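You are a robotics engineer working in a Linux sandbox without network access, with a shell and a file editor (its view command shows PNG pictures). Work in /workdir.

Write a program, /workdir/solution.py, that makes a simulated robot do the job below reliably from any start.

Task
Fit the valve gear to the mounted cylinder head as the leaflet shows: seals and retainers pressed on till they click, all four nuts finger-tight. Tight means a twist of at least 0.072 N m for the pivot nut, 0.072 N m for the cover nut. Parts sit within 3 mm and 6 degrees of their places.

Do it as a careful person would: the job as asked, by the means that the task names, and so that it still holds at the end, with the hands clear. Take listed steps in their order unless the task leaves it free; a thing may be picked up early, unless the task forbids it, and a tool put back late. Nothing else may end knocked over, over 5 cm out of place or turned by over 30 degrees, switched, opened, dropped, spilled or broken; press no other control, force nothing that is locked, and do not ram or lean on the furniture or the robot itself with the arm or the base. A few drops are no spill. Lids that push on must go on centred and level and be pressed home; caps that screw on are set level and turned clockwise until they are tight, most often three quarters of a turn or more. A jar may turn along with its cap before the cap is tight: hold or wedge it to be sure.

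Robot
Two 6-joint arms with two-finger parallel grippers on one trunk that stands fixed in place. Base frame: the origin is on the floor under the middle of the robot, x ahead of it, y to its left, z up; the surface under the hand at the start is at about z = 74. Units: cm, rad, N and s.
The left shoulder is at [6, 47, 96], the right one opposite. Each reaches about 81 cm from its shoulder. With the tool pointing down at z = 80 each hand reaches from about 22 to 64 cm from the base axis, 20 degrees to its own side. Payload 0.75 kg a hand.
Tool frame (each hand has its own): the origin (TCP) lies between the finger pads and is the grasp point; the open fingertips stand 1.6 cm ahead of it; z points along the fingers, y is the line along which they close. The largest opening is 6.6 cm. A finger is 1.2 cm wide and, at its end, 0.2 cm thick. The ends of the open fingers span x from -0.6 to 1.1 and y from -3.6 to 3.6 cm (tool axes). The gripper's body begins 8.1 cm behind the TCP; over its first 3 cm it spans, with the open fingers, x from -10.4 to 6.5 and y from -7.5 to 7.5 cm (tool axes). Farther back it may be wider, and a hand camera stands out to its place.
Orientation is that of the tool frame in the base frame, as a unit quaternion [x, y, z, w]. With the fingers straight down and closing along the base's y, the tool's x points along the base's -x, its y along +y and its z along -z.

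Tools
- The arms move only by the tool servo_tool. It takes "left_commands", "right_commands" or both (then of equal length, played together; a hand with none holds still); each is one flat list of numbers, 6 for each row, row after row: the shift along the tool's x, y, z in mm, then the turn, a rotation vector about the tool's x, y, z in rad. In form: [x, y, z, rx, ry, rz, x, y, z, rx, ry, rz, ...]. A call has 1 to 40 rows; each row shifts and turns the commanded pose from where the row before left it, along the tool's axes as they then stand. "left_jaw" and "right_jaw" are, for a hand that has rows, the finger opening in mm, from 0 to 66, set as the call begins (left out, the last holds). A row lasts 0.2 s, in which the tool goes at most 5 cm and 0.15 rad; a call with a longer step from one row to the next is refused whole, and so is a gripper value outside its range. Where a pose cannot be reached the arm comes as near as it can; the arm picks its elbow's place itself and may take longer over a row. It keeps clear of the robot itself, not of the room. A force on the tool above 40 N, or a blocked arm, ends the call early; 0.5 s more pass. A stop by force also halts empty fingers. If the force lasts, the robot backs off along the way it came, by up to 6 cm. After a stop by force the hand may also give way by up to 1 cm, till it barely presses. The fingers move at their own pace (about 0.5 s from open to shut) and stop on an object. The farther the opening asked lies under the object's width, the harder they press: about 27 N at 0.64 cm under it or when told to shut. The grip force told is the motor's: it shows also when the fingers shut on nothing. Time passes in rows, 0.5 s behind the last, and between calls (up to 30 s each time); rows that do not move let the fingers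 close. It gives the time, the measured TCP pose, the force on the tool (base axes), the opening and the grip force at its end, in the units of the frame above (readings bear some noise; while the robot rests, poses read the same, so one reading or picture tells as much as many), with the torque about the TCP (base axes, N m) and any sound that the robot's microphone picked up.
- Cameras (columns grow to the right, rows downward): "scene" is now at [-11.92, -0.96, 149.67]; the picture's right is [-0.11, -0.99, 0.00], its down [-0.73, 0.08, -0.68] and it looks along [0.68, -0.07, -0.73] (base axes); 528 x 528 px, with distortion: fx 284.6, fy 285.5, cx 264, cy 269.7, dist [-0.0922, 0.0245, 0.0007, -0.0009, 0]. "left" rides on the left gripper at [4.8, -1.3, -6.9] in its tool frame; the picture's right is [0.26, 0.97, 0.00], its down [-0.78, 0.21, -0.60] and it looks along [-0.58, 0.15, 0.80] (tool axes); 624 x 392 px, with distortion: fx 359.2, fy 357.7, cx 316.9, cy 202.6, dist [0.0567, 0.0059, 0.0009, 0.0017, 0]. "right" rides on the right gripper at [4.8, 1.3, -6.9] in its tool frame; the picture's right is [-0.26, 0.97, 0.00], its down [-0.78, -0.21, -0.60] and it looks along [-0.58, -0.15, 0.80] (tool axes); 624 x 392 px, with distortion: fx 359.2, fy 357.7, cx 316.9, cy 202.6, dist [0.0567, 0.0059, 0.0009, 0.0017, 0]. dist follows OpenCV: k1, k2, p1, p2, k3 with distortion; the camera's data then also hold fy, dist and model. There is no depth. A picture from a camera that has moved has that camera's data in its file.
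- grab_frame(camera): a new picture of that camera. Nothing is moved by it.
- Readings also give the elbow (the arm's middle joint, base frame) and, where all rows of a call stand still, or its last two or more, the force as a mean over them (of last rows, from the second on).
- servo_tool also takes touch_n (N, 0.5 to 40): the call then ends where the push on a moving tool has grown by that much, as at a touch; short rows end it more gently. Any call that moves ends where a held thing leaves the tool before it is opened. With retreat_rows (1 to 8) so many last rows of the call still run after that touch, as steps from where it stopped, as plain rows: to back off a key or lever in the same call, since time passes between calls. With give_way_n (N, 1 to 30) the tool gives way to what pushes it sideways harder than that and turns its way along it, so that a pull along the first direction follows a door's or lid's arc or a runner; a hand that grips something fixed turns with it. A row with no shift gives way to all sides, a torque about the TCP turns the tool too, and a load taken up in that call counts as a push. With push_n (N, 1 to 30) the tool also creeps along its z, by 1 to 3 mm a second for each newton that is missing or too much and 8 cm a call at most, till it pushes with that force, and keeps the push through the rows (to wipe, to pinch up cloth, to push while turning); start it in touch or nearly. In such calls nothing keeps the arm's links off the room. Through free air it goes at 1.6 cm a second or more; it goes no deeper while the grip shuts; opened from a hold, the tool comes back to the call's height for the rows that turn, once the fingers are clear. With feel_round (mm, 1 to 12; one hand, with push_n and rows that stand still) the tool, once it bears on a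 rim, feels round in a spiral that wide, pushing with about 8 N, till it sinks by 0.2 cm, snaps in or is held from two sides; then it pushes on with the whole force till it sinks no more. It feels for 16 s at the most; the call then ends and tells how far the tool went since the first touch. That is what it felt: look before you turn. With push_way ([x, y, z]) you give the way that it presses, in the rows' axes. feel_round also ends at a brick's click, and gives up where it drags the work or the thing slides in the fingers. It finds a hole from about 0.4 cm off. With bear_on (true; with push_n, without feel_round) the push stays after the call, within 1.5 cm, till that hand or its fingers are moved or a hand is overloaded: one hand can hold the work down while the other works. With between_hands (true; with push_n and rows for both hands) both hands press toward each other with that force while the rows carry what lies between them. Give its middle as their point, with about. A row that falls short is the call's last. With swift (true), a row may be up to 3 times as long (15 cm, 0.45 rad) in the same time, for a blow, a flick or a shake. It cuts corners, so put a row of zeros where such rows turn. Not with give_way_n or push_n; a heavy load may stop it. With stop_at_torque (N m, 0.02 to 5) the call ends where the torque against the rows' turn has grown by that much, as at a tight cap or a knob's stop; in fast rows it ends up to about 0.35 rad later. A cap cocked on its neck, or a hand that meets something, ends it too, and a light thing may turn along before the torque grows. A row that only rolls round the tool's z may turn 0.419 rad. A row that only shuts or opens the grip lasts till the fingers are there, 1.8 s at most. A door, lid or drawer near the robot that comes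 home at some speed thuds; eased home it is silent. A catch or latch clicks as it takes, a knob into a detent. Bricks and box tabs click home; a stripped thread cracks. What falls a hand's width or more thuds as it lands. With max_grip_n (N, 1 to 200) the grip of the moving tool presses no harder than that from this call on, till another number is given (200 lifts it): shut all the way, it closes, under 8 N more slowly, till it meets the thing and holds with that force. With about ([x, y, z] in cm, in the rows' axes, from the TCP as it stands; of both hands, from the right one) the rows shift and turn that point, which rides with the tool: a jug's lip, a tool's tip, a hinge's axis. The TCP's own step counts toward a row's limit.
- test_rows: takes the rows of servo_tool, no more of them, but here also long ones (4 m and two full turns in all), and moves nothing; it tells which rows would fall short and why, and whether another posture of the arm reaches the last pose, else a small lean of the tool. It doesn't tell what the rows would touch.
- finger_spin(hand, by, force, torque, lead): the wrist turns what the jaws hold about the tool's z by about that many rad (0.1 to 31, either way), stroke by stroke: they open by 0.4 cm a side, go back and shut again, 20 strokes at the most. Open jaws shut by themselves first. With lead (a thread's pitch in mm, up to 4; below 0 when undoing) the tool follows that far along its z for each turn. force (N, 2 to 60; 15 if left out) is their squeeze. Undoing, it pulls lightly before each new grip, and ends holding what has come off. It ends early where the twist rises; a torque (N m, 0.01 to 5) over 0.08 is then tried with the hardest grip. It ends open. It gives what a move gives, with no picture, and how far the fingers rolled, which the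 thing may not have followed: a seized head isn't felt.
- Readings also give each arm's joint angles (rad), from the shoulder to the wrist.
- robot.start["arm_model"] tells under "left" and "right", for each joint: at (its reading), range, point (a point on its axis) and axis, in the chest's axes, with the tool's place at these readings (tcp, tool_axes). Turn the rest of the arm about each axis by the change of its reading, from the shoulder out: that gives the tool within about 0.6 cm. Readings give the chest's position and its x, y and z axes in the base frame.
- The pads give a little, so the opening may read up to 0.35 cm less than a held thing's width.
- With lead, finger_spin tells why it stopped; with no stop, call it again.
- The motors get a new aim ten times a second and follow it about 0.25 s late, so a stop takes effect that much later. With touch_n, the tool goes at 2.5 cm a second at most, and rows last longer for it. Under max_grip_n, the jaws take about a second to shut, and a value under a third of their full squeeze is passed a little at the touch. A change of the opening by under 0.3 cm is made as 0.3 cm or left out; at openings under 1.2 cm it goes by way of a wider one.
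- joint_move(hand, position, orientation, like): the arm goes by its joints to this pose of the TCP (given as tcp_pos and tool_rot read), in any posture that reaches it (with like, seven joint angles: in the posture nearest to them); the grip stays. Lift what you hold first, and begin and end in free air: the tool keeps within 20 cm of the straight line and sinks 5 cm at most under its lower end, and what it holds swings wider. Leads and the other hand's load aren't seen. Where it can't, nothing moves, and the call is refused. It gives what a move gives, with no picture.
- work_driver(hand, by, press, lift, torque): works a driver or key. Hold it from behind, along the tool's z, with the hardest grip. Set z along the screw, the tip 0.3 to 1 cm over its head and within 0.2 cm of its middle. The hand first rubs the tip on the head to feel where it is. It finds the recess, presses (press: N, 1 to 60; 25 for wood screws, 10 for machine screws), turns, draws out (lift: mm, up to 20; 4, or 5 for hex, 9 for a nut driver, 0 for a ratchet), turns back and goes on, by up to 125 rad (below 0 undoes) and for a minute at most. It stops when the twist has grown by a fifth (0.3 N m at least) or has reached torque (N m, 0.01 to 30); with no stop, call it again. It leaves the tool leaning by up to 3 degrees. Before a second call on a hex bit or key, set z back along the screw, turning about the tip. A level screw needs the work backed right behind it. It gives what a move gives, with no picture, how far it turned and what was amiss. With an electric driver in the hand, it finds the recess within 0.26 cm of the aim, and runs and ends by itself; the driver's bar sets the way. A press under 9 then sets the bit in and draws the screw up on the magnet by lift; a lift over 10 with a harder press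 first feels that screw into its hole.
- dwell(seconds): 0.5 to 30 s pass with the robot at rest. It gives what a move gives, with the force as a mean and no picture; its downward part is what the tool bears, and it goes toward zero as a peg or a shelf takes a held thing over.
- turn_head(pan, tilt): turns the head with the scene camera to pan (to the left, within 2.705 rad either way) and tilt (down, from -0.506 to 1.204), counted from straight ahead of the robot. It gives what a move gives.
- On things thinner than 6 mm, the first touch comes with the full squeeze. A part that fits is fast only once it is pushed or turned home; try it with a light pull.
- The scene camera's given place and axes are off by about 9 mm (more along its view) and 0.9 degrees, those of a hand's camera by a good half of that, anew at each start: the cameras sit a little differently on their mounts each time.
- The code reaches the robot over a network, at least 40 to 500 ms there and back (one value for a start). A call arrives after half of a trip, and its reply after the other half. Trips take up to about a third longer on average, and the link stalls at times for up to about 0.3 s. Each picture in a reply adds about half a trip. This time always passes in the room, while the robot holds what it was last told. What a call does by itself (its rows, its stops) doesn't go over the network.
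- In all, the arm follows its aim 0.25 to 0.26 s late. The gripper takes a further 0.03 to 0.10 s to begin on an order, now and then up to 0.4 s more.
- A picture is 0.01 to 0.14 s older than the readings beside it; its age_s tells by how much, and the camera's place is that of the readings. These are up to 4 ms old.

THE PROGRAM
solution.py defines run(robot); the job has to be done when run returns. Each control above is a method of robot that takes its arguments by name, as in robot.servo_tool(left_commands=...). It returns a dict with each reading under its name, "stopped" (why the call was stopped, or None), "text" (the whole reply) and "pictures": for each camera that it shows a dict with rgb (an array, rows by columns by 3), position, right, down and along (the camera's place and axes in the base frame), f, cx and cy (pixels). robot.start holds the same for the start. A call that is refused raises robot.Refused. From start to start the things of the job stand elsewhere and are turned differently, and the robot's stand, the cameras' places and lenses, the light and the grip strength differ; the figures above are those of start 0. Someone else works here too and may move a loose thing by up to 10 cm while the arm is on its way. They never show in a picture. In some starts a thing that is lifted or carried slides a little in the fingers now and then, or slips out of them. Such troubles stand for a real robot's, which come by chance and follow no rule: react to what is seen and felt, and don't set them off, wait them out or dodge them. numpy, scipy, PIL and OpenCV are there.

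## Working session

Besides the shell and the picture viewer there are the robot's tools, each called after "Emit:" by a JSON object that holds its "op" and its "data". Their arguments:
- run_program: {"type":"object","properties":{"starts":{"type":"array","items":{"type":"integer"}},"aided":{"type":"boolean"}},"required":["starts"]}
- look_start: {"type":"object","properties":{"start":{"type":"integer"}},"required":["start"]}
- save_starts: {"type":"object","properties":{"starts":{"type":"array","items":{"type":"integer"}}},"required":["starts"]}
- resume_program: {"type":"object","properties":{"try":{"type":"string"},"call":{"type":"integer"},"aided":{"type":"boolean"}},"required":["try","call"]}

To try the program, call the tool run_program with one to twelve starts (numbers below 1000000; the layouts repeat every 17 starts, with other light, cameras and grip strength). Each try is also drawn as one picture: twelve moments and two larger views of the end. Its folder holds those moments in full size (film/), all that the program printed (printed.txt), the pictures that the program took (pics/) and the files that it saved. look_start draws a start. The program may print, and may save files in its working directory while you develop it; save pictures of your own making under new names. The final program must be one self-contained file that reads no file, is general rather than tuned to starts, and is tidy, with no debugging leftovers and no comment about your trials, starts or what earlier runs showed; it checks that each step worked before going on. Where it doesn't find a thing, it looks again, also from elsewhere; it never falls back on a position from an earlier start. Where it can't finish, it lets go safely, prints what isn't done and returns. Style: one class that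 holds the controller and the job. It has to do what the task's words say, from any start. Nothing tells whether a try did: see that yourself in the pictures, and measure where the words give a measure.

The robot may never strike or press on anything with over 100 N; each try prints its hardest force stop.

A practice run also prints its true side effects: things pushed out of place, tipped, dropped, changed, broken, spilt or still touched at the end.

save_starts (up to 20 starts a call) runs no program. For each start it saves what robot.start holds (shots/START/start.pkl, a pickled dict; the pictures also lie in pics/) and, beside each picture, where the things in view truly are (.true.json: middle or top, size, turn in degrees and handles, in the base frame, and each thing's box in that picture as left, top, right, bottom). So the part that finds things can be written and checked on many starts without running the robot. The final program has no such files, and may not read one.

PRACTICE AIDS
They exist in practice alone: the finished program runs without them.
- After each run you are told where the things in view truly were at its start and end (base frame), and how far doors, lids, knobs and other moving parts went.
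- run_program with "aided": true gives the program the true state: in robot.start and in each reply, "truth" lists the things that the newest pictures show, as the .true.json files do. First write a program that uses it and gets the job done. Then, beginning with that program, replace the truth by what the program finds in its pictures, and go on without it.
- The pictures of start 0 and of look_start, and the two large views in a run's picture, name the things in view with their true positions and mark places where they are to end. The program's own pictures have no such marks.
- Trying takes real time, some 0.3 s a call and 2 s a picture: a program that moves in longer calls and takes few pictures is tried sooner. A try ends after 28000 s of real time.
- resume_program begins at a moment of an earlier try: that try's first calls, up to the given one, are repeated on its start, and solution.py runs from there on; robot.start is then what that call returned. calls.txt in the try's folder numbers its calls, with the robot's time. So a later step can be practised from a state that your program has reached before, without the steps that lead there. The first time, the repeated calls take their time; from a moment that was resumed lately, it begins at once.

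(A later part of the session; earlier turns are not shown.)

```bash
cd /workdir; cat src/a_geom.py src/c_parts.py src/d_arm.py
```

```text
import collections
import functools
import itertools
import math

import cv2
import numpy as np
from scipy.spatial.transform import Rotation

TABLE = 74.0
UP = np.array([0.0, 0.0, 1.0])
DEG = math.pi / 180


class Record:
    """Named values that belong together."""

    def __init__(self, **values):
        vars(self).update(values)


# ------------------------------------------------------------------------------- poses

def turn(vector):
    return cv2.Rodrigues(np.asarray(vector, float))[0]


def turn_vector(matrix):
    return Rotation.from_matrix(matrix[:3, :3]).as_rotvec()


def pose(place=(0, 0, 0), yaw=0.0, axes=None):
    out = np.eye(4)
    out[:3, :3] = turn([0, 0, yaw]) if axes is None else axes
    out[:3, 3] = place
    return out


def inv(a):
    return pose(-a[:3, :3].T @ a[:3, 3], axes=a[:3, :3].T)


def apply(a, points):
    return np.asarray(points, float) @ a[:3, :3].T + a[:3, 3]


def shifted(a, shift):
    return pose(a[:3, 3] + shift, axes=a[:3, :3])


def nudged(a, step):
    """The pose shifted by step[:3] and turned about its own origin by step[3:]."""
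    return pose(a[:3, 3] + step[:3], axes=turn(step[3:]) @ a[:3, :3])


def step_between(a, b):
    return np.r_[b[:3, 3] - a[:3, 3], turn_vector(b[:3, :3] @ a[:3, :3].T)]


def blend(a, b, share):
    return nudged(a, step_between(a, b) * share)


def yaw_of(a):
    return math.atan2(a[1, 0] - a[0, 1], a[0, 0] + a[1, 1])


def lean_of(a):
    return math.acos(min(1.0, max(-1.0, a[2, 2])))


def wrap(angle, period=2 * math.pi):
    return (angle + period / 2) % period - period / 2


def unit(v):
    return v / np.maximum(np.linalg.norm(v, axis=-1, keepdims=True), 1e-12)


def norm(v):
    return float(np.linalg.norm(v))


def level(yaw):
    return np.array([math.cos(yaw), math.sin(yaw), 0.0])


def bearing(v):
    return math.atan2(v[1], v[0])


# ------------------------------------------------------------------------------ shapes

def solid(low, high, holes=(), edges="lhs"):
    """The convex hull of two rings of corners, less its holes; low, high and side edges may be looked for."""
    low, high = np.array(low, float), np.array(high, float)
    corners = np.vstack([low, high])
    centre, after_low, after_high = corners.mean(0), np.roll(low, -1, 0), np.roll(high, -1, 0)
    normals = np.vstack([np.cross(after_high - low, high - after_low),
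                         np.cross(low, after_low).sum(0), np.cross(high, after_high).sum(0)])
    spots = np.vstack([(low + after_high) / 2, low[0], high[0]])
    normals = unit(normals) * np.sign(np.sum(normals * (spots - centre), 1))[:, None]
    return Record(low=low, high=high, holes=list(holes), edges=edges, centre=centre, normals=normals,
                  radius=np.linalg.norm(corners - centre, axis=1).max(), offsets=np.sum(normals * spots, 1))


def edge_samples(body, gap, edges=None):
    """Rows of (point, step along the edge, the normals of the two faces that meet there)."""
    k, n, low, high, rows = len(body.low), body.normals, body.low, body.high, []
    for i in range(k):
        j = (i + 1) % k
        for key, a, b, other in (("l", low[i], low[j], n[k]), ("h", high[i], high[j], n[k + 1]),
                                 ("s", low[i], high[i], n[i - 1])):
            if key in (edges or body.edges):
                count = int(norm(b - a) / gap + 0.613) or 1
                rows += [np.r_[a + (b - a) * (m + 0.5) / count, (b - a) / count, n[i], other] for m in range(count)]
    return rows + [row for hole in body.holes for row in edge_samples(hole, gap)]


def span(body, eye, rays, grow):
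    """Where the rays enter and leave a solid's hull, as shares of their length."""
    room, rate = body.offsets + grow - body.normals @ eye, rays @ body.normals.T
    rate[np.abs(rate) < 1e-9] = 1e-9
    at = room / rate
    return np.where(rate < 0, at, -np.inf).max(1), np.where(rate > 0, at, np.inf).min(1)


def prism(outline, z0, z1, holes=(), edges="lhs", top=None):
    def ring(points, z):
        return np.c_[np.array(points, float), np.full(len(points), z)]
    cuts = [prism(hole, z0, z1, edges="lh") if isinstance(hole, np.ndarray) else hole for hole in holes]
    return solid(ring(outline, z0), ring(outline if top is None else top, z1), cuts, edges)


def circle(radius, x=0.0, y=0.0, sides=20):
    angles = np.arange(sides) * 2 * math.pi / sides
    return np.c_[x + radius * np.cos(angles), y + radius * np.sin(angles)]


def post(radius, z0, z1, x=0.0, y=0.0, top=None, bore=0.0, edges="lhs"):
    holes = [circle(bore, x, y)] if bore else []
    return prism(circle(radius, x, y), z0, z1, holes, edges, None if top is None else circle(top, x, y))


def rounded(x0, x1, half, radius=0.0, steps=1):
    """The outline of a rectangle from x0 to x1 with its corners cut in so many steps."""
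    points = []
    for quarter, (x, y) in enumerate(((x1 - radius, half - radius), (x0 + radius, half - radius),
                                      (x0 + radius, radius - half), (x1 - radius, radius - half))):
        angles = (quarter + np.linspace(0, 1, steps + 1 if radius else 1)) * math.pi / 2
        points += [(x + radius * math.cos(a), y + radius * math.sin(a)) for a in angles]
    return np.array(points)


def shape(solids, gap=0.15):
    """Solids in a frame of their own, with sample points along their edges."""
    rows = np.array([row for body in solids for row in edge_samples(body, gap)]).reshape(-1, 12)
    corners = np.vstack([np.vstack([body.low, body.high]) for body in solids])
    centre = (corners.min(0) + corners.max(0)) / 2
    return Record(solids=solids, points=rows[:, :3], steps=rows[:, 3:6], first=rows[:, 6:9], second=rows[:, 9:],
                  crease=np.sum(rows[:, 6:9] * rows[:, 9:], 1) < 0.75, corners=corners, centre=centre,
                  radius=np.linalg.norm(corners - centre, axis=1).max())


def hides(form, eye, points, grow=-0.012):
    """Which of the points a shape hides from the eye."""
    rays = points - eye
    hidden, ways = np.zeros(len(points), bool), unit(rays)
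    for body in form.solids:
        to = body.centre - eye
        near = np.flatnonzero(~hidden & (to @ to - (ways @ to) ** 2 < (body.radius + abs(grow)) ** 2))
        if len(near):
            enter, leave = span(body, eye, rays[near], grow)
            enter, leave = np.maximum(enter, 0), np.minimum(leave, 1)
            hit = enter < leave
            for hole in body.holes:
                first, last = span(hole, eye, rays[near], np.r_[np.full(len(hole.low), -grow), [abs(grow)] * 2])
                hit &= (first > enter + 1e-6) | (last < leave - 1e-6)
            hidden[near] = hit
    return hidden


def gap_to(form, points, limit=3.0):
    """Roughly how far the nearest of the points lies outside a shape (below zero inside), up to a limit."""
    for body in form.solids:
        near = points[np.sum((points - body.centre) ** 2, 1) < (body.radius + max(limit, 0)) ** 2]
        if len(near):
            out = (near @ body.normals.T - body.offsets).max(1)
            for hole in body.holes:
                out = np.maximum(out, -(near @ hole.normals[:-2].T - hole.offsets[:-2]).max(1))
            limit = min(limit, out.min())
    return limit


# ------------------------------------------------------------ the hand, the head, the parts

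def box(x0, x1, half, z0, z1, y=0.0, edges="lhs"):
    return prism(rounded(x0, x1, half) + [0, y], z0, z1, edges=edges)


def slab(first, second, edges="lhs"):
    """A bar along x between two cross sections, each (x, half width, bottom, top)."""
    return solid(*([(x, w, z0), (x, -w, z0), (x, -w, z1), (x, w, z1)] for x, w, z0, z1 in (first, second)), edges=edges)


@functools.lru_cache(maxsize=200)
def fingers_form(opening, whole=False):
    """The fingers at an opening, in the tool's frame; whole, with the rest of the hand."""
    sections = [(1.6, -0.56, 0.56, 0.0, 0.16), (-2.6, -0.58, 1.43, 0.4, 2.0), (-4.3, -1.1, 2.5, 0.45, 3.0),
                (-8.1, -1.5, 2.5, 0.45, 3.2)]
    solids = []
    for side in (1, -1):
        rings = [[(x, side * (opening / 2 + y), z) for x, y in ((x0, y0), (x1, y0), (x1, y1), (x0, y1))]
                 for z, x0, x1, y0, y1 in sections]
        solids += [solid(rings[k], rings[k + 1], edges="" if k else "ls") for k in range(3)]
    if whole:
        solids += [box(-1.8, 2.6, 7.5, -11.1, -8.1), box(2.6, 6.5, 2.4, -9.3, -6.5), box(-10.4, -1.8, 3.5, -14.5, -10.2),
                   box(-2.8, 2.8, 2.9, -22, -11.1)]
    return shape(solids, 0.12)


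def head_form():
    """The cylinder head; x points to its back, and its origin lies on the table under the cover studs."""
    wall = rounded(-5.01, 5.01, 5.11, 2.02, 3)
    solids = [box(-6.05, 6.85, 7.45, 0, 0.95), prism(rounded(-5.61, 5.83, 6.11, 2.43, 3), 0.95, 7.27, edges="h"),
              prism(wall, 7.7, 8.3, [post(0.42, 7.7, 8.3, 2.8, y, edges="h") for y in (2.2, -2.2)], edges="l"),
              prism(wall, 8.3, 9.3, [rounded(-4.39, 4.39, 4.49, 1.46, 3)], edges="hs"), post(0.84, 8.3, 9.3, 2.4)]
    for side in (1, -1):
        solids += [post(0.9, 7.7, 9.3, 0, 5.7 * side), post(0.8, 8.3, 8.6, -2.3, 2.2 * side),
                   post(0.85, 8.3, 9.3, 0.4, 2.2 * side), post(0.52, 9.3, 12.14, 0.4, 2.2 * side),
                   post(0.32, 8.6, 11.06, -2.3, 2.2 * side), post(0.36, 9.3, 15.0, 0, 5.7 * side, edges="ls")]
        for x, y, radius, low, high, top in ((0, 5.7, 0.39, 15.0, 16.0, 0.31), (0.4, 2.2, 0.38, 12.14, 14.0, 0.3),
                                             (-2.3, 2.2, 0.26, 11.06, 12.3, 0.18)):
            solids += [post(radius, low, high - 0.1, x, y * side, edges="s"),
                       post(radius, high - 0.1, high, x, y * side, top, edges="hs")]
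        solids += [prism(circle(0.55, x, 6.5 * side, 6), 0.95, 1.33) for x in (-5.07, 5.92)]
    return shape(solids, 0.2)


def stand_form(rods=()):
    """The wooden stand, with push rods in the holes at these y."""
    return shape([box(-1.5, 1.5, 4.0, 0, 3.0)] + [post(0.3, 3.0, 11.15, 0, y) for y in rods], 0.2)


def part_forms():
    """Each part stands on its origin, turned as it goes on the head."""
    holes = [circle(radius, x, y) for y in (2.2, -2.2) for radius, x in ((0.586, 0), (0.352, 2.4))]
    rim, pipe = rounded(-5.0, 5.0, 5.1, 2.0, 3), circle(0.4, 0, 6.28, 12)
    return {
        "seal": shape([post(0.645, 0, 0.9, bore=0.345)]),
        "spring": shape([post(1.125, 0, 3.0, bore=0.85)]),
        "retainer": shape([post(1.18, 0.45, 0.9, bore=0.3), post(0.8, 0, 0.45, bore=0.3)]),
        "plate": shape([prism(rounded(-1.05, 3.27, 3.3, 0.8), 0, 0.2, holes, "hs"), box(0.44, 2.77, 0.67, 0.2, 1.55)], 0.12),
        "rod": shape([post(0.3, 0.15, 10.75)], 0.2),
        "rocker": shape([post(0.85, 0, 0.89, bore=0.52), post(0.715, 0, 0.745, 2.4),
                         slab((-0.5, 0.67, 0.25, 0.86), (-3.21, 0.4, 0.26, 0.735), "hs"),
                         slab((0.5, 0.66, 0.25, 0.86), (2.4, 0.6, 0.38, 0.78), "s"),
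                         post(0.715, 0.745, 1.0, 2.4, top=0.46, edges="hs")], 0.1),
        "pivot nut": shape([prism(circle(0.81, sides=6), 0, 1.2, [circle(0.405)])], 0.1),
        "gasket": shape([prism(rim, 0, 0.2, [rounded(-4.315, 4.315, 4.42, 1.37, 3)])]
                        + [post(0.89, 0, 0.2, 0, y, bore=0.455) for y in (5.7, -5.7)], 0.2),
        "cover": shape([prism(rim, 0, 5.17), prism(rim, 5.17, 5.59, edges="hs", top=rounded(-4.54, 4.54, 4.63, 1.55, 3)),
                        box(-2.87, 2.87, 0.89, 5.59, 7.0),
                        solid(np.c_[np.full(12, 2.87), pipe], np.c_[np.full(12, 4.3), pipe], edges="hs")]
                       + [post(0.9, 0, 5.5, 0, y, bore=0.42) for y in (5.7, -5.7)], 0.2),
        "cover nut": shape([prism(circle(0.755, sides=6), 0.12, 1.0, [circle(0.405)]), post(0.9, 0, 0.12, bore=0.405)], 0.1),
        "stand": stand_form(),
        "rack": stand_form((2, -2)),
        "sticks": shape([box(x - 0.4, x + 0.4, 5.92, 0, 0.8) for x in (-2.68, 2.68)], 0.2),
        "leaflet": shape([prism(rounded(-9.65, -9.4, 21), 0, 26.5, top=rounded(5.0, 5.25, 21))], 1.0),
        "head": head_form()}


def cloud_of(form, gap=0.3):
    """Points all over a shape's sides and tops, for keeping the hand clear of it."""
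    points = []
    for body in form.solids:
        step = gap * (5 if body.radius > 20 else 1.6 if body.radius > 6 else 1)
        points += [row[:3] for row in edge_samples(body, gap, "lh")]
        after_low, after_high, lid = np.roll(body.low, -1, 0), np.roll(body.high, -1, 0), body.high.mean(0)
        for a, b, c, d in zip(body.low, after_low, body.high, after_high):
            across = np.linspace(0, 1, int(norm(b - a) / step) + 1, endpoint=False)[:, None]
            low, high = a + (b - a) * across, c + (d - c) * across
            side = [low + (high - low) * share for share in np.linspace(0, 1, int(norm(c - a) / step) + 2)]
            top = [high + (lid - high) * share for share in np.linspace(0, 1, int(norm(lid - c) / step) + 2)]
            spots = np.vstack(side + top)
            for hole in body.holes:
                spots = spots[(spots @ hole.normals[:-2].T - hole.offsets[:-2]).max(1) > 0]
            points += list(spots)
    points = np.array(points)
    return points[np.unique(np.round(points / (0.6 * gap)), axis=0, return_index=True)[1]]


# The turn after which a thing looks the same; 0 for a round one.
PERIOD = {name: angle * DEG for angle, names in ((0, ("seal", "spring", "retainer", "rod")), (60, ("pivot nut", "cover nut")),
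                                                 (180, ("gasket", "stand", "rack", "sticks")),
                                                 (360, ("plate", "rocker", "cover", "head", "leaflet"))) for name in names}


def grips_of(name):
    """Where a part is taken: (x, y, height of the fingertips, heading of the hand, width, cost)."""
    both = (0, math.pi)
    if name == "plate":
        return ([(x, 0, z, way, 1.34, cost) for x, z, cost in ((1.6, 0.7, 0.0), (2.55, 0.9, 0.3)) for way in both]
                + [(1.6, 0, 0.7, way + math.pi / 2, 2.33, 0.0) for way in both])
    if name == "rocker":
        return [(x, 0, z, way, width, cost) for x, z, width, cost in ((0, 0.22, 1.7, 0.0), (-1.6, 0.15, 1.2, 1.0)) for way in both]
    if name == "gasket":
        corners = [(side * 3.0 + 1.6 * math.cos(a), -3.1 + 1.6 * math.sin(a), a + math.pi / 2)
                   for side, angles in ((1, (-15, -45, -75)), (-1, (-105, -135, -165))) for a in np.array(angles) * DEG]
        sides = [(x, -4.76, 0.0) for x in (-2.3, 2.3)] + [(-4.66, y, math.pi / 2) for y in (-2.3, 0, 2.3)]
        return [(x, y, -0.1, heading + way, 0.67, cost) for spots, cost in ((sides, 0.0), (corners, 0.4))
                for x, y, heading in spots for way in both]
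    if name == "cover":
        return ([(x, 0, 6.1, way, 2.2, 0.3 * abs(x)) for x in (-1.8, 0, 1.8) for way in both]
                + [(0, y, 4.2, way + math.pi / 2, 1.8, 4.0) for y in (5.85, -5.85) for way in both])
    height, width = {"seal": (0.25, 1.3), "spring": (1.9, 2.3), "retainer": (0.28, 2.4), "rod": (9.0, 0.6),
                     "pivot nut": (0.35, 1.4), "cover nut": (0.42, 1.3)}[name]
    return [(0, 0, height, 30 * DEG, width, 0.0)]


def hand_pose(spot, heading, tilt, over):
    """The tool's pose with its fingertips at the spot."""
    axes = tool_axes(heading, tilt, over)
    return pose(np.array(spot, float) - 1.6 * axes[:, 2], axes=axes)


def seat(name, x, y, z, gates, leave):
    """A part's place on the head, the heights at which it meets a stud's tip, a step or a hole, and where to let go."""
    return Record(name=name, place=pose([x, y, z]), gates=gates, entry=gates[0], leave=leave,
                  period=0 if "nut" in name else PERIOD[name], part=None, efforts=0, done=False)


def assembly():
    """The leaflet's seats in their order."""
    pair, one = (2.2, -2.2), (0,)
    steps = [("seal", -2.3, pair, 8.9, [12.3], 11.7), ("spring", -2.3, pair, 8.4, [12.3], 8.9),
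             ("retainer", -2.3, pair, 11.1, [12.3], 11.7), ("plate", 0.4, one, 9.3, [14.0, 12.14], 9.6),
             ("rod", 2.8, pair, 1.5, [9.5, 8.4], 2.0), ("rocker", 0.4, pair, 12.14, [14.0], 12.3),
             ("pivot nut", 0.4, pair, 13.05, [14.0], 13.8), ("gasket", 0, one, 9.3, [16.0], 9.6),
             ("cover", 0, one, 9.5, [16.0], 9.7), ("cover nut", 0, (5.7, -5.7), 15.1, [16.0], 15.8)]
    return [seat(name, x, y, *heights) for name, x, ys, *heights in steps for y in ys]


SQUEEZE = {"gasket": 6.0}
PITCH = 0.125

# The parts that click home: their height, and the opening at which both fingertips stand on them.
PRESSED = {"seal": (0.9, 0.92), "retainer": (0.9, 1.3)}

# Each tint's range of greenness, blueness and brightness against the bench.
TINTS = {"green": ((0.22, 9), (0.2, 9), (-9, 9)), "blue": ((-0.25, 0.2), (0.68, 9), (-9, 9)),
         "red": ((-9, -0.2), (-9, 9), (-9, 9)), "brass": ((0.075, 0.3), (-9, 0.5), (-0.9, 9)),
         "steel": ((-0.05, 0.07), (0.17, 0.7), (-0.9, 9)), "black": ((-0.12, 0.15), (-0.1, 0.7), (-9, -0.7)),
         "cork": ((-0.06, 0.1), (-0.6, -0.04), (0.1, 9)), "wood": ((-0.04, 0.09), (-0.15, 0.17), (0.1, 9)),
         "bench": ((-0.05, 0.05), (-0.17, 0.17), (-0.8, 0.35))}

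# What can be found on the bench: its tint, the least share of it that has the tint, and how well its edges usually fit.
LOOKS = {"cover": ("red", 0.5, 0.68), "gasket": ("cork", 0.25, 0.88), "sticks": ("wood", 0.3, 0.8),
         "rack": ("wood", 0.25, 0.68), "plate": ("brass", 0.5, 0.87), "rocker": ("steel", 0.35, 0.69),
         "spring": ("blue", 0.4, 0.77), "retainer": ("steel", 0.7, 0.73), "cover nut": ("brass", 0.3, 0.77),
         "pivot nut": ("black", 0.18, 0.86), "seal": ("green", 0.3, 0.79)}
SURE = 0.72
BIG = ("cover", "gasket", "sticks", "rack")
SMALL = [name for name in LOOKS if name not in BIG]

# The solids, with their tints, that tell which way round a thing lies.
MARKS = {"cover": [(3, "steel")], "rocker": [(4, "brass")], "gasket": [(1, "cork"), (2, "cork")]}


def usual_score(name):
    return LOOKS[name][2] if name in LOOKS else 0.68


# -------------------------------------------------------------------------- kinematics

JOINTS = [0, 1, 3, 4, 5, 6]


def about_y(angle):
    c, s = math.cos(angle), math.sin(angle)
    return np.array([[c, 0, s], [0, 1, 0], [-s, 0, c]])


def about_z(angle):
    c, s = math.cos(angle), math.sin(angle)
    return np.array([[c, -s, 0], [s, c, 0], [0, 0, 1]])


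def links_of(model, chest):
    """An arm's measures, from the robot's own model of it."""
    at, points = np.array(model["at"])[JOINTS], np.array(model["point"])[JOINTS] + chest
    side = np.sign(model["axis"][0][2])
    upper = about_y(-at[1]) @ about_z(-side * at[0]) @ (points[2] - points[1])
    return Record(shoulder=points[1], upper=upper * [1, 0, 1], fore=norm(points[4] - points[2]),
                  hand=norm(model["tcp"] + chest - points[4]), signs=np.array([side, 1, 1, side, 1, side]),
                  limits=np.array(model["range"])[JOINTS])


def forward(links, q, full=False):
    """The tool's pose at these joint angles; in full, also a point on each joint's axis, and the axes."""
    waist = about_z(q[0])
    fore = waist @ about_y(q[1] + q[2])
    rolled = fore @ about_z(q[3])
    axes = rolled @ about_y(q[4]) @ about_z(q[5])
    elbow = links.shoulder + waist @ about_y(q[1]) @ links.upper
    wrist = elbow + fore[:, 2] * links.fore
    tool = pose(wrist + axes[:, 2] * links.hand, axes=axes)
    if not full:
        return tool
    return (tool, np.array([links.shoulder, links.shoulder, elbow, wrist, wrist, wrist]),
            np.array([UP, waist[:, 1], waist[:, 1], fore[:, 2], rolled[:, 1], axes[:, 2]]))


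def jacobian_of(links, q):
    tool, points, axes = forward(links, q, True)
    return np.vstack([np.cross(axes, tool[:3, 3] - points).T, axes.T])


def inverse(links, tool, bend=1):
    """The joint angles for a tool pose, with the wrist bent this way, or None out of reach."""
    wrist = tool[:3, 3] - tool[:3, 2] * links.hand - links.shoulder
    upper, fore, distance = norm(links.upper), links.fore, norm(wrist)
    if not 12 < distance < upper + fore:
        return None
    crook = math.atan2(links.upper[0], links.upper[2])
    lift = math.acos((distance ** 2 + upper ** 2 - fore ** 2) / (2 * distance * upper))
    a, b = bearing(wrist), math.acos(wrist[2] / distance) - lift - crook
    c = math.acos((distance ** 2 - upper ** 2 - fore ** 2) / (2 * upper * fore)) + crook
    rest = (about_z(a) @ about_y(b + c)).T @ tool[:3, :3]
    return np.array([a, b, c, math.atan2(bend * rest[1, 2], bend * rest[0, 2]), bend * lean_of(rest),
                     math.atan2(bend * rest[2, 1], -bend * rest[2, 0])])


def weight_on(links, q):
    """Roughly the torque (N m) that the arm's own weight puts on each joint."""
    tool, points, axes = forward(links, q, True)
    masses = [(0.8, (points[1] + points[2]) / 2, 2), (0.9, (points[2] + 2 * points[3]) / 3, 3),
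              (0.9, apply(tool, [-1, 0, -10]), 6)]
    return sum(np.sum(axes * np.cross(middle - points, -0.098 * mass * UP), 1) * (np.arange(6) < count)
               for mass, middle, count in masses)


def tool_axes(heading, tilt, over):
    """The fingers down and tilted toward the heading, with the camera over them or under them."""
    return about_z(heading) @ about_y(math.pi - tilt) @ about_z(math.pi * over)


def carried_to(point, origin):
    """How a small shift and turn about the origin moves a pose that lies at the point."""
    out = np.eye(6)
    out[:3, 3:] = np.cross(np.eye(3), point - origin).T
    return out


def spread_along(axes, spread):
    """The covariance, in base axes, of shifts and turns with these spreads along the given axes."""
    both = np.kron(np.eye(2), axes[:3, :3]) * spread
    return both @ both.T
```

```bash
cd /workdir; cat src/e_drive.py src/f_see.py
```

```text
# ----------------------------------------------------------------------------- the job

# A joint trails its command by bias + way * play + load * sag + way * |load| * drag (degrees, N m).
LAG = np.array([[0, 0.14, 0, 0], [0, 0.45, -0.13, 0.06], [0, 0.42, -0.05, 0], [0, 0.15, -0.6, 0], [0, 0.2, -0.3, 0],
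                [0, 0.12, 0, 0]]) * DEG
LAG_SPREAD = np.array([[0.1, 0.05, 0, 0], [0.4, 0.25, 0.04, 0.03], [0.3, 0.2, 0.06, 0.02], [0.15, 0.05, 0.3, 0],
                       [0.2, 0.08, 0.3, 0], [0.2, 0.05, 0, 0]]) * DEG
LAG_NOISE = np.array([0.06, 0.1, 0.13, 0.12, 0.13, 0.14]) * DEG
GIVE = np.array([0.33, 0.33, 0.3, 0.6, 0.55, 1.0]) * DEG

# What the readings miss: six joint offsets, three joints' bending, the base's place, the hand's seat.
ERROR_SPREAD = np.r_[np.array([1.2, 1.2, 1.5, 4, 4, 5, 0.05, 0.1, 0.3]) * DEG, [0.15] * 3, [0.08] * 3, [0.3 * DEG] * 3]
BENDING = [1, 2, 4]

# The hands keep ahead of this x while they are below this z.
TRUNK = (18.2, 86.3)


class Trouble(Exception):
    pass


class ValveGearJob:
    """Drives both arms by their cameras and fits the valve gear, part by part."""

    def __init__(self, robot):
        self.robot, self.reply, self.sounds = robot, robot.start, []
        self.forms = part_forms()
        self.clouds = {name: cloud_of(form) for name, form in self.forms.items()}
        self.shell = cloud_of(shape(fingers_form(6.6, True).solids[6:]), 1.5)
        self.things, self.sightings, self.seats, self.head, self.lost_at = [], [], assembly(), None, None
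        self.shunned, self.tried = collections.Counter(), None
        self.arms = [self.new_arm(name, 18 * k) for k, name in enumerate(("left", "right"))]
        self.belief = np.diag(np.tile(ERROR_SPREAD, 2) ** 2)
        self.take_in(robot.start)

    def new_arm(self, name, first):
        start = self.robot.start
        links = links_of(start["arm_model"][name], np.array(start["chest position"]))
        mount = inv(self.read_pose(start, name)) @ view_of(start["pictures"][name]).read
        return Record(name=name, links=links, side=np.sign(links.shoulder[1]), mount=mount, error=np.zeros(18),
                      slots=np.arange(first, first + 18), lag=LAG.copy(), lag_cover=[np.diag(s ** 2) for s in LAG_SPREAD],
                      aim=None, command=None, way=np.zeros(6), synced=False, holds=None, parked=False, bench=np.array([150.0, 120.0, 84.0]))

    # ------------------------------------------------------------------------ readings

    @staticmethod
    def read_pose(reply, name):
        return pose(reply[name + "_tcp_pos"], axes=Rotation.from_quat(reply[name + "_tool_rot"]).as_matrix())

    def call(self, control, **arguments):
        try:
            reply = getattr(self.robot, control)(**arguments)
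        except self.robot.Refused as refusal:
            raise Trouble(f"the robot refused a call ({refusal})") from refusal
        self.take_in(reply)
        return reply

    def take_in(self, reply):
        self.reply = reply
        self.sounds += [word for word in ("click", "snap", "thud", "crack") if word in reply["text"]]
        weights = np.repeat([100, 700], 3)
        for arm in self.arms:
            q = np.array(reply[arm.name + "_joint angles"])[JOINTS] * arm.links.signs
            miss = step_between(forward(arm.links, q), self.read_pose(reply, arm.name)) * weights
            rates = jacobian_of(arm.links, q) * weights[:, None]
            arm.q = q + np.linalg.solve(rates.T @ rates + np.eye(6) * 1500 ** 2, rates.T @ miss)
            arm.opening, arm.squeeze = reply[arm.name + "_grip_width"], reply[arm.name + "_finger_force"]
            arm.force = np.array(reply.get(arm.name + "_mean force", reply[arm.name + "_contact_force"]))

    # ------------------------------------------------------------- where the hands truly are

    @staticmethod
    def joint_error(arm, q):
        error = arm.error[:6].copy()
        error[BENDING] += arm.error[6:9] * weight_on(arm.links, q)[BENDING]
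        return error

    def tool(self, arm, q=None):
        q = arm.q if q is None else q
        place = shifted(forward(arm.links, q + self.joint_error(arm, q)), arm.error[9:12])
        return place @ nudged(np.eye(4), arm.error[12:])

    def joints_for(self, arm, tool):
        """The joint readings at which the tool truly has this pose, or None if there are none."""
        q = inverse(arm.links, shifted(tool @ inv(nudged(np.eye(4), arm.error[12:])), -arm.error[9:12]))
        if q is not None:
            q = wrap(q - self.joint_error(arm, q - arm.error[:6]))
            if np.all((q > arm.links.limits[:, 0] + 0.02) & (q < arm.links.limits[:, 1] - 0.02)) and q[2] > 0.33:
                return q
        return None

    def error_rates(self, arm, q, point):
        """How a pose seen at this point moves with each of the arm's errors."""
        tool, points, axes = forward(arm.links, q + self.joint_error(arm, q), True)
        joints = np.vstack([np.cross(axes, point - points).T, axes.T])
        return np.c_[joints, (joints * weight_on(arm.links, q))[:, BENDING], np.eye(6)[:, :3],
                     carried_to(point, tool[:3, 3]) @ np.kron(np.eye(2), tool[:3, :3])]

    # ------------------------------------------------------------------------- motion

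    @staticmethod
    def lag_terms(arm, q, way):
        load = weight_on(arm.links, q)
        return np.c_[np.ones(6), way, load, way * np.abs(load)]

    def lag_at(self, arm, q, way):
        return np.sum(arm.lag * self.lag_terms(arm, q, way), 1)

    def learn_lag(self, arm, distance):
        """After a move through free air, updates how far each joint trails its command."""
        terms = self.lag_terms(arm, arm.q, arm.way)
        for j, cover in enumerate(arm.lag_cover):
            cover[0, 0] += (LAG_NOISE[j] * (0.25 + 0.04 * min(distance, 25))) ** 2
            if abs(arm.way[j]) > 0.95:
                gain = cover @ terms[j] / (terms[j] @ cover @ terms[j] + LAG_NOISE[j] ** 2)
                arm.lag[j] += gain * np.clip(arm.aim[j] - arm.q[j] - arm.lag[j] @ terms[j], -1.5 * DEG, 1.5 * DEG)
                cover -= np.outer(gain, terms[j] @ cover)
        arm.lag[:, 1] = arm.lag[:, 1].clip(0.3 * LAG[:, 1], 2.5 * LAG[:, 1])

    def sync(self, arm, q=None):
        """Commands the arm by an absolute pose, so that its command is known exactly again."""
        q = arm.q + self.lag_at(arm, arm.q, np.zeros(6)) if q is None else q
        place, arm.synced = forward(arm.links, q), True
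        self.call("joint_move", hand=arm.name, position=place[:3, 3].tolist(),
                  orientation=Rotation.from_matrix(place[:3, :3]).as_quat().tolist(),
                  like=np.insert(q * arm.links.signs, 2, 0).tolist())
        arm.aim, arm.command = q, place

    def send(self, arm, aims, opening=None, **options):
        """Plays joint commands, a row each; tells whether they ran through."""
        rows = []
        for aim in aims:
            start, goal = arm.command, forward(arm.links, aim)
            step = step_between(start, goal)
            count = int(max(norm(step[:3]) / 4.8, norm(step[3:]) / 0.145)) + 1
            for k in range(count):
                rest = inv(arm.command) @ nudged(start, step * (k + 1) / count)
                shift, swing = np.round(rest[:3, 3], 2), np.round(turn_vector(rest), 3)
                rows.append([*shift * 10, *swing])
                arm.command = arm.command @ pose(shift, axes=turn(swing))
        if opening is not None:
            options[arm.name + "_jaw"] = float(np.clip(opening * 10, 0, 66))
        arm.aim, arm.parked = aims[-1], False
        for first in range(0, len(rows), 40):
            reply = self.call("servo_tool", **{arm.name + "_commands": np.ravel(rows[first:first + 40]).tolist()}, **options)
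            stopped = reply["stopped"] or "commanded pose" in reply["text"]
            if stopped:
                arm.aim, arm.command, arm.synced = arm.q.copy(), forward(arm.links, arm.q), False
                for cover, noise in zip(arm.lag_cover, LAG_NOISE):
                    cover[0, 0] += (4 * noise) ** 2
            if arm.holds and ("left the tool" in reply["text"] or arm.opening < 0.4 * arm.holds.hold.width):
                raise Trouble(f"the {arm.holds.thing.name} has left the fingers")
            if stopped:
                return False
        return True

    def glide(self, arm, path, speed=4.0, free=True, push=None, pause=0, **options):
        """Moves through joint waypoints, leading each joint by its lag; speed is in cm a row."""
        path = np.array([arm.q, *path])
        poses = [forward(arm.links, q) for q in path]
        steps = np.array([step_between(a, b) for a, b in zip(poses, poses[1:])])
        lengths = np.max([np.linalg.norm(steps[:, :3], axis=1), np.linalg.norm(steps[:, 3:], axis=1) * 28,
                          np.abs(np.diff(path, axis=0)).max(1) * 24], 0)
        marks = np.r_[0, np.cumsum(lengths + 1e-9)]
        count = int(marks[-1] / speed + (2.5 if marks[-1] > 2 * speed else 1.0))
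        pace = np.minimum(np.minimum(np.arange(count) + 0.6, count - np.arange(count) - 0.4), 2)
        middle, edge = self.lag_at(arm, arm.q, np.zeros(6)), self.lag_at(arm, arm.q, np.ones(6))
        moving = np.ptp(path, axis=0) > 0.35 * LAG_NOISE
        way, last, aims = ((arm.aim - arm.q - middle) / (edge - middle)).clip(-1, 1), arm.q, []
        for mark in np.cumsum(pace) / pace.sum() * marks[-1]:
            q = np.array([np.interp(mark, marks, column) for column in path.T])
            way, last, lead = (way + (q - last) / (0.2 * LAG_NOISE)).clip(-1, 1) * moving, q, 0
            if push is not None:
                lead = GIVE * (jacobian_of(arm.links, q)[:3].T @ push) / 100
                way = (lead / (0.1 * DEG)).clip(-1, 1)
            aims.append(q + self.lag_at(arm, q, way) + lead)
        arm.way = way
        done = self.send(arm, [arm.aim] * pause + aims, **options)
        if free and push is None:
            if not done:
                raise Trouble("the arm was stopped on its way")
            self.learn_lag(arm, marks[-1])
        return done

    def line(self, arm, goals, start=None):
        """Joint waypoints along straight lines through the tool poses, or None if they leave the reach."""
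        here, path = self.tool(arm) if start is None else start, []
        for goal in goals:
            step = step_between(here, goal)
            count = int(max(norm(step[:3]) / 1.0, norm(step[3:]) / 0.1)) + 1
            path += [self.joints_for(arm, blend(here, goal, (k + 1) / count)) for k in range(count)]
            here = goal
        if any(q is None for q in path) or np.abs(np.diff([path[0], *path], axis=0)).max() > 0.8:
            return None
        return path

    def slide(self, arm, *goals, speed=1.5, **options):
        path = self.line(arm, goals)
        if path is None:
            raise Trouble("a pose is out of reach")
        return self.glide(arm, path, speed, **options)

    def wiggle(self, arm, goal, radius, loops):
        """Moves to a pose while the wrist draws small circles."""
        end, count = self.joints_for(arm, goal), 8 * loops
        if end is None:
            raise Trouble("a pose is out of reach")
        path, angles = np.linspace(arm.q, end, count + 1)[1:], np.arange(1, count + 1) * math.pi / 4
        swing = radius / arm.links.hand * np.minimum(np.minimum(angles / 4, (angles[-1] - angles) / 2), 1)
        path[:, 3] += swing * np.sin(angles) / max(math.sin(end[4]), 0.4)
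        path[:, 4] += swing * np.cos(angles)
        return self.glide(arm, path, max(radius, norm(step_between(self.tool(arm), goal)[:3]) / count), free=False)

    def settle(self, arm, goal, across=0.04, height=0.1, point=(0, 0, 1.4), turned=0.6 * DEG, tries=6, free=True):
        """Corrects the tool till a point that rides with it lies where the goal has it."""
        for _ in range(tries):
            here = self.tool(arm)
            miss = apply(goal, point) - apply(here, point)
            if norm(miss[:2]) < across and abs(miss[2]) < height and norm(step_between(here, goal)[3:]) < turned:
                return True
            self.slide(arm, goal, speed=0.6, free=free)
        return False

    def grip(self, arm, opening, rows=3, **options):
        """Sets the fingers, with each joint commanded so that it stays where it is."""
        return self.send(arm, [arm.q + self.lag_at(arm, arm.q, np.zeros(6))] * rows, opening, **options)

    # ------------------------------------------------------------------------- seeing

    def look(self, arm):
        view = view_of(self.robot.grab_frame(camera=arm.name)["pictures"][arm.name])
        view.arm, view.q, view.opening = arm, arm.q.copy(), arm.opening
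        view.held = [(fingers_form(round(arm.opening, 2)), inv(arm.mount))]
        view.pose, arm.view = self.tool(arm) @ arm.mount, view
        return view

    def find_mount(self, arm, views):
        """Finds the camera's place on the hand from the fingertips' outlines; tells whether they fit."""
        cover = spread_along(arm.mount, [0.7, 0.7, 1.2, *[0.6 * DEG] * 3])
        places = [pose(arm.mount[:3, 2] * shift) for shift in np.linspace(-2.2, 2.2, 19)]
        shown = [(Record(**{**vars(view), "pose": arm.mount, "held": []}), fingers_form(round(view.opening, 2)))
                 for view in views]
        starts = [fit(view, form, np.eye(4), cover, start=start).pose
                  for view, form in shown for start in sweep(view, form, places, 90, keep=4)]
        fits = max(([fit(view, form, np.eye(4), cover, reach=5, start=start) for view, form in shown] for start in starts),
                   key=lambda row: sum(f.score for f in row))
        self.note("fingers", np.array([f.score for f in fits]), np.array([f.pose[2, 3] for f in fits]))
        if np.mean([f.score for f in fits]) < 0.55:
            return False
        info = np.linalg.inv(cover) + sum(f.info for f in fits)
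        step = np.linalg.solve(info, sum(f.info @ step_between(np.eye(4), f.measured) for f in fits))
        arm.mount = inv(nudged(np.eye(4), step)) @ arm.mount
        for view in views:
            view.held = [(view.held[0][0], inv(arm.mount))]
            view.pose = self.tool(arm, view.q) @ arm.mount
        return True

    def new_thing(self, name, place, doubt=2.0, sure=1.0):
        """A thing that stands on the table about here."""
        loose = name == "gasket"
        turned = 1e-3 if PERIOD[name] == 0 and abs(place[2, 2]) > 0.99 else 0.15
        spread = np.array([doubt, doubt, 0.4 if loose else 0.01, *[0.08 if loose else 0.001] * 2, turned])
        return Record(name=name, form=self.forms[name], pose=place, rest=place, spread=spread, slots=None, seat=None,
                      base=None, sure=sure)

    def forget(self, thing):
        """Strikes a thing, and what rests on it, from the list."""
        if thing:
            self.things = [other for other in self.things if other is not thing and other.base is not thing]
            if thing.seat:
                thing.seat.part = None

    def sight_noise(self, view, thing):
        """What the arm's play and a picture's blur add to a sighting, as a covariance."""
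        eye, point = view.pose[:3, 3], thing.pose[:3, 3]
        rates = carried_to(point, self.tool(view.arm, view.q)[:3, 3]) * np.repeat([0.035, 0.1 * DEG], 3)
        ray, pixel = point - eye, norm(point - eye) / (view.f * thing.form.radius)
        depth = np.r_[ray * 0.5 * pixel, 0, 0, 0]
        return rates @ rates.T + np.outer(depth, depth) + np.diag(np.repeat([0, pixel], 3) ** 2)

    def doubt_of(self, view, thing):
        """The covariance of the pose at which this view should show the thing."""
        rates = self.error_rates(view.arm, view.q, thing.pose[:3, 3])
        if thing.slots is None:
            cover = rates @ self.belief[np.ix_(view.arm.slots, view.arm.slots)] @ rates.T + np.diag(thing.spread ** 2)
        else:
            slots, rates = np.r_[view.arm.slots, thing.slots], np.c_[rates, -np.eye(6)]
            cover = rates @ self.belief[np.ix_(slots, slots)] @ rates.T
        return 2 * (cover + self.sight_noise(view, thing))

    def blockers(self, view, thing):
        """The things that may stand between the camera and this one."""
        eye, middle = view.pose[:3, 3], apply(thing.pose, thing.form.centre)
        out = []
        for other in self.things:
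            to = apply(other.pose, other.form.centre) - eye
            along = np.clip(to @ unit(middle - eye), 0, norm(middle - eye))
            if other is not thing and norm(to - unit(middle - eye) * along) < other.form.radius + thing.form.radius:
                out.append((other.form, other.pose))
        return out

    def search(self, view, thing, cover):
        """The best fit of a thing's shape within its doubt."""
        ray = apply(thing.pose, thing.form.centre) - view.pose[:3, 3]
        flat, size = np.eye(3) - np.outer(unit(ray), unit(ray)), thing.form.radius * view.f / norm(ray)
        across = math.sqrt(np.linalg.eigvalsh(flat @ cover[:3, :3] @ flat)[-1]) * view.f / norm(ray)
        depth = math.sqrt(unit(ray) @ cover[:3, :3] @ unit(ray))
        others, starts = self.blockers(view, thing), [thing.pose]
        if across > 4:
            shares = (0, -0.8, 0.8, -1.6, 1.6) if depth / norm(ray) * size > 2.5 else (0,)
            places = [shifted(thing.pose, unit(ray) * depth * share) for share in shares]
            starts = sweep(view, thing.form, places, min(2.5 * across + 4, 110), others)
        fits = [fit(view, thing.form, thing.pose, cover, others, min(8.0, 3 + 2 * across), start) for start in starts]
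        return max(fits, key=lambda f: f.score * min(f.length, 12) / 12 - 0.004 * f.surprise ** 2)

    def sight(self, view, thing, least):
        """Looks for a thing where it is believed to be; a sighting corrects it and the arm's errors."""
        view.pose = self.tool(view.arm, view.q) @ view.arm.mount
        found = self.search(view, thing, self.doubt_of(view, thing))
        if found.score < least or found.length < 8 or found.surprise > 5:
            return None
        self.record(view, thing, found)
        return found

    def record(self, view, thing, found):
        spin = np.r_[0, 0, 0, thing.pose[:3, 2]] * (PERIOD[thing.name] == 0)
        noise = self.sight_noise(view, thing) + np.outer(spin, spin) + np.eye(6) * 1e-9
        weight = found.info - found.info @ np.linalg.solve(found.info + np.linalg.inv(noise), found.info)
        if thing.slots is None:
            thing.pose = thing.rest = nudged(thing.rest, step_between(thing.rest, found.pose) * [1, 1, 0, 0, 0, 1])
            thing.spread = np.r_[5, 5, thing.spread[2:]]
        relative = inv(view.pose) @ found.pose
        self.sightings.append(Record(arm=view.arm, q=view.q, thing=thing, weight=weight,
                                     relative=inv(view.pose) @ found.measured))
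        self.calibrate()
        view.pose = self.tool(view.arm, view.q) @ view.arm.mount
        found.pose = view.pose @ relative

    def calibrate(self):
        """Solves for the arms' errors and the things' poses that explain all sightings best."""
        things = list({id(s.thing): s.thing for s in self.sightings}.values())
        for k, thing in enumerate(things):
            thing.slots = np.arange(6) + 36 + 6 * k
        stiffness = 1 / np.concatenate([ERROR_SPREAD, ERROR_SPREAD] + [thing.spread for thing in things]) ** 2
        for _ in range(6):
            info = np.diag(stiffness)
            pull = -stiffness * np.concatenate([arm.error for arm in self.arms]
                                               + [step_between(thing.rest, thing.pose) for thing in things])
            for s in self.sightings:
                seen = self.tool(s.arm, s.q) @ s.arm.mount @ s.relative
                miss = step_between(s.thing.pose, seen)
                slots, rates = np.r_[s.arm.slots, s.thing.slots], np.c_[self.error_rates(s.arm, s.q, seen[:3, 3]), -np.eye(6)]
                s.misfit = math.sqrt(max(miss @ s.weight @ miss, 0))
                weighted = rates.T @ s.weight * min(1, 4 / (s.misfit + 1e-9))
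                info[np.ix_(slots, slots)] += weighted @ rates
                pull[slots] -= weighted @ miss
            self.belief = np.linalg.inv(info)
            step = self.belief @ pull
            for arm in self.arms:
                arm.error = arm.error + step[arm.slots]
            for thing in things:
                thing.pose = nudged(thing.pose, step[thing.slots])
            if step @ info @ step < 1:
                break
        for thing in self.things:
            if thing.base:
                thing.pose = thing.base.pose @ thing.offset
```

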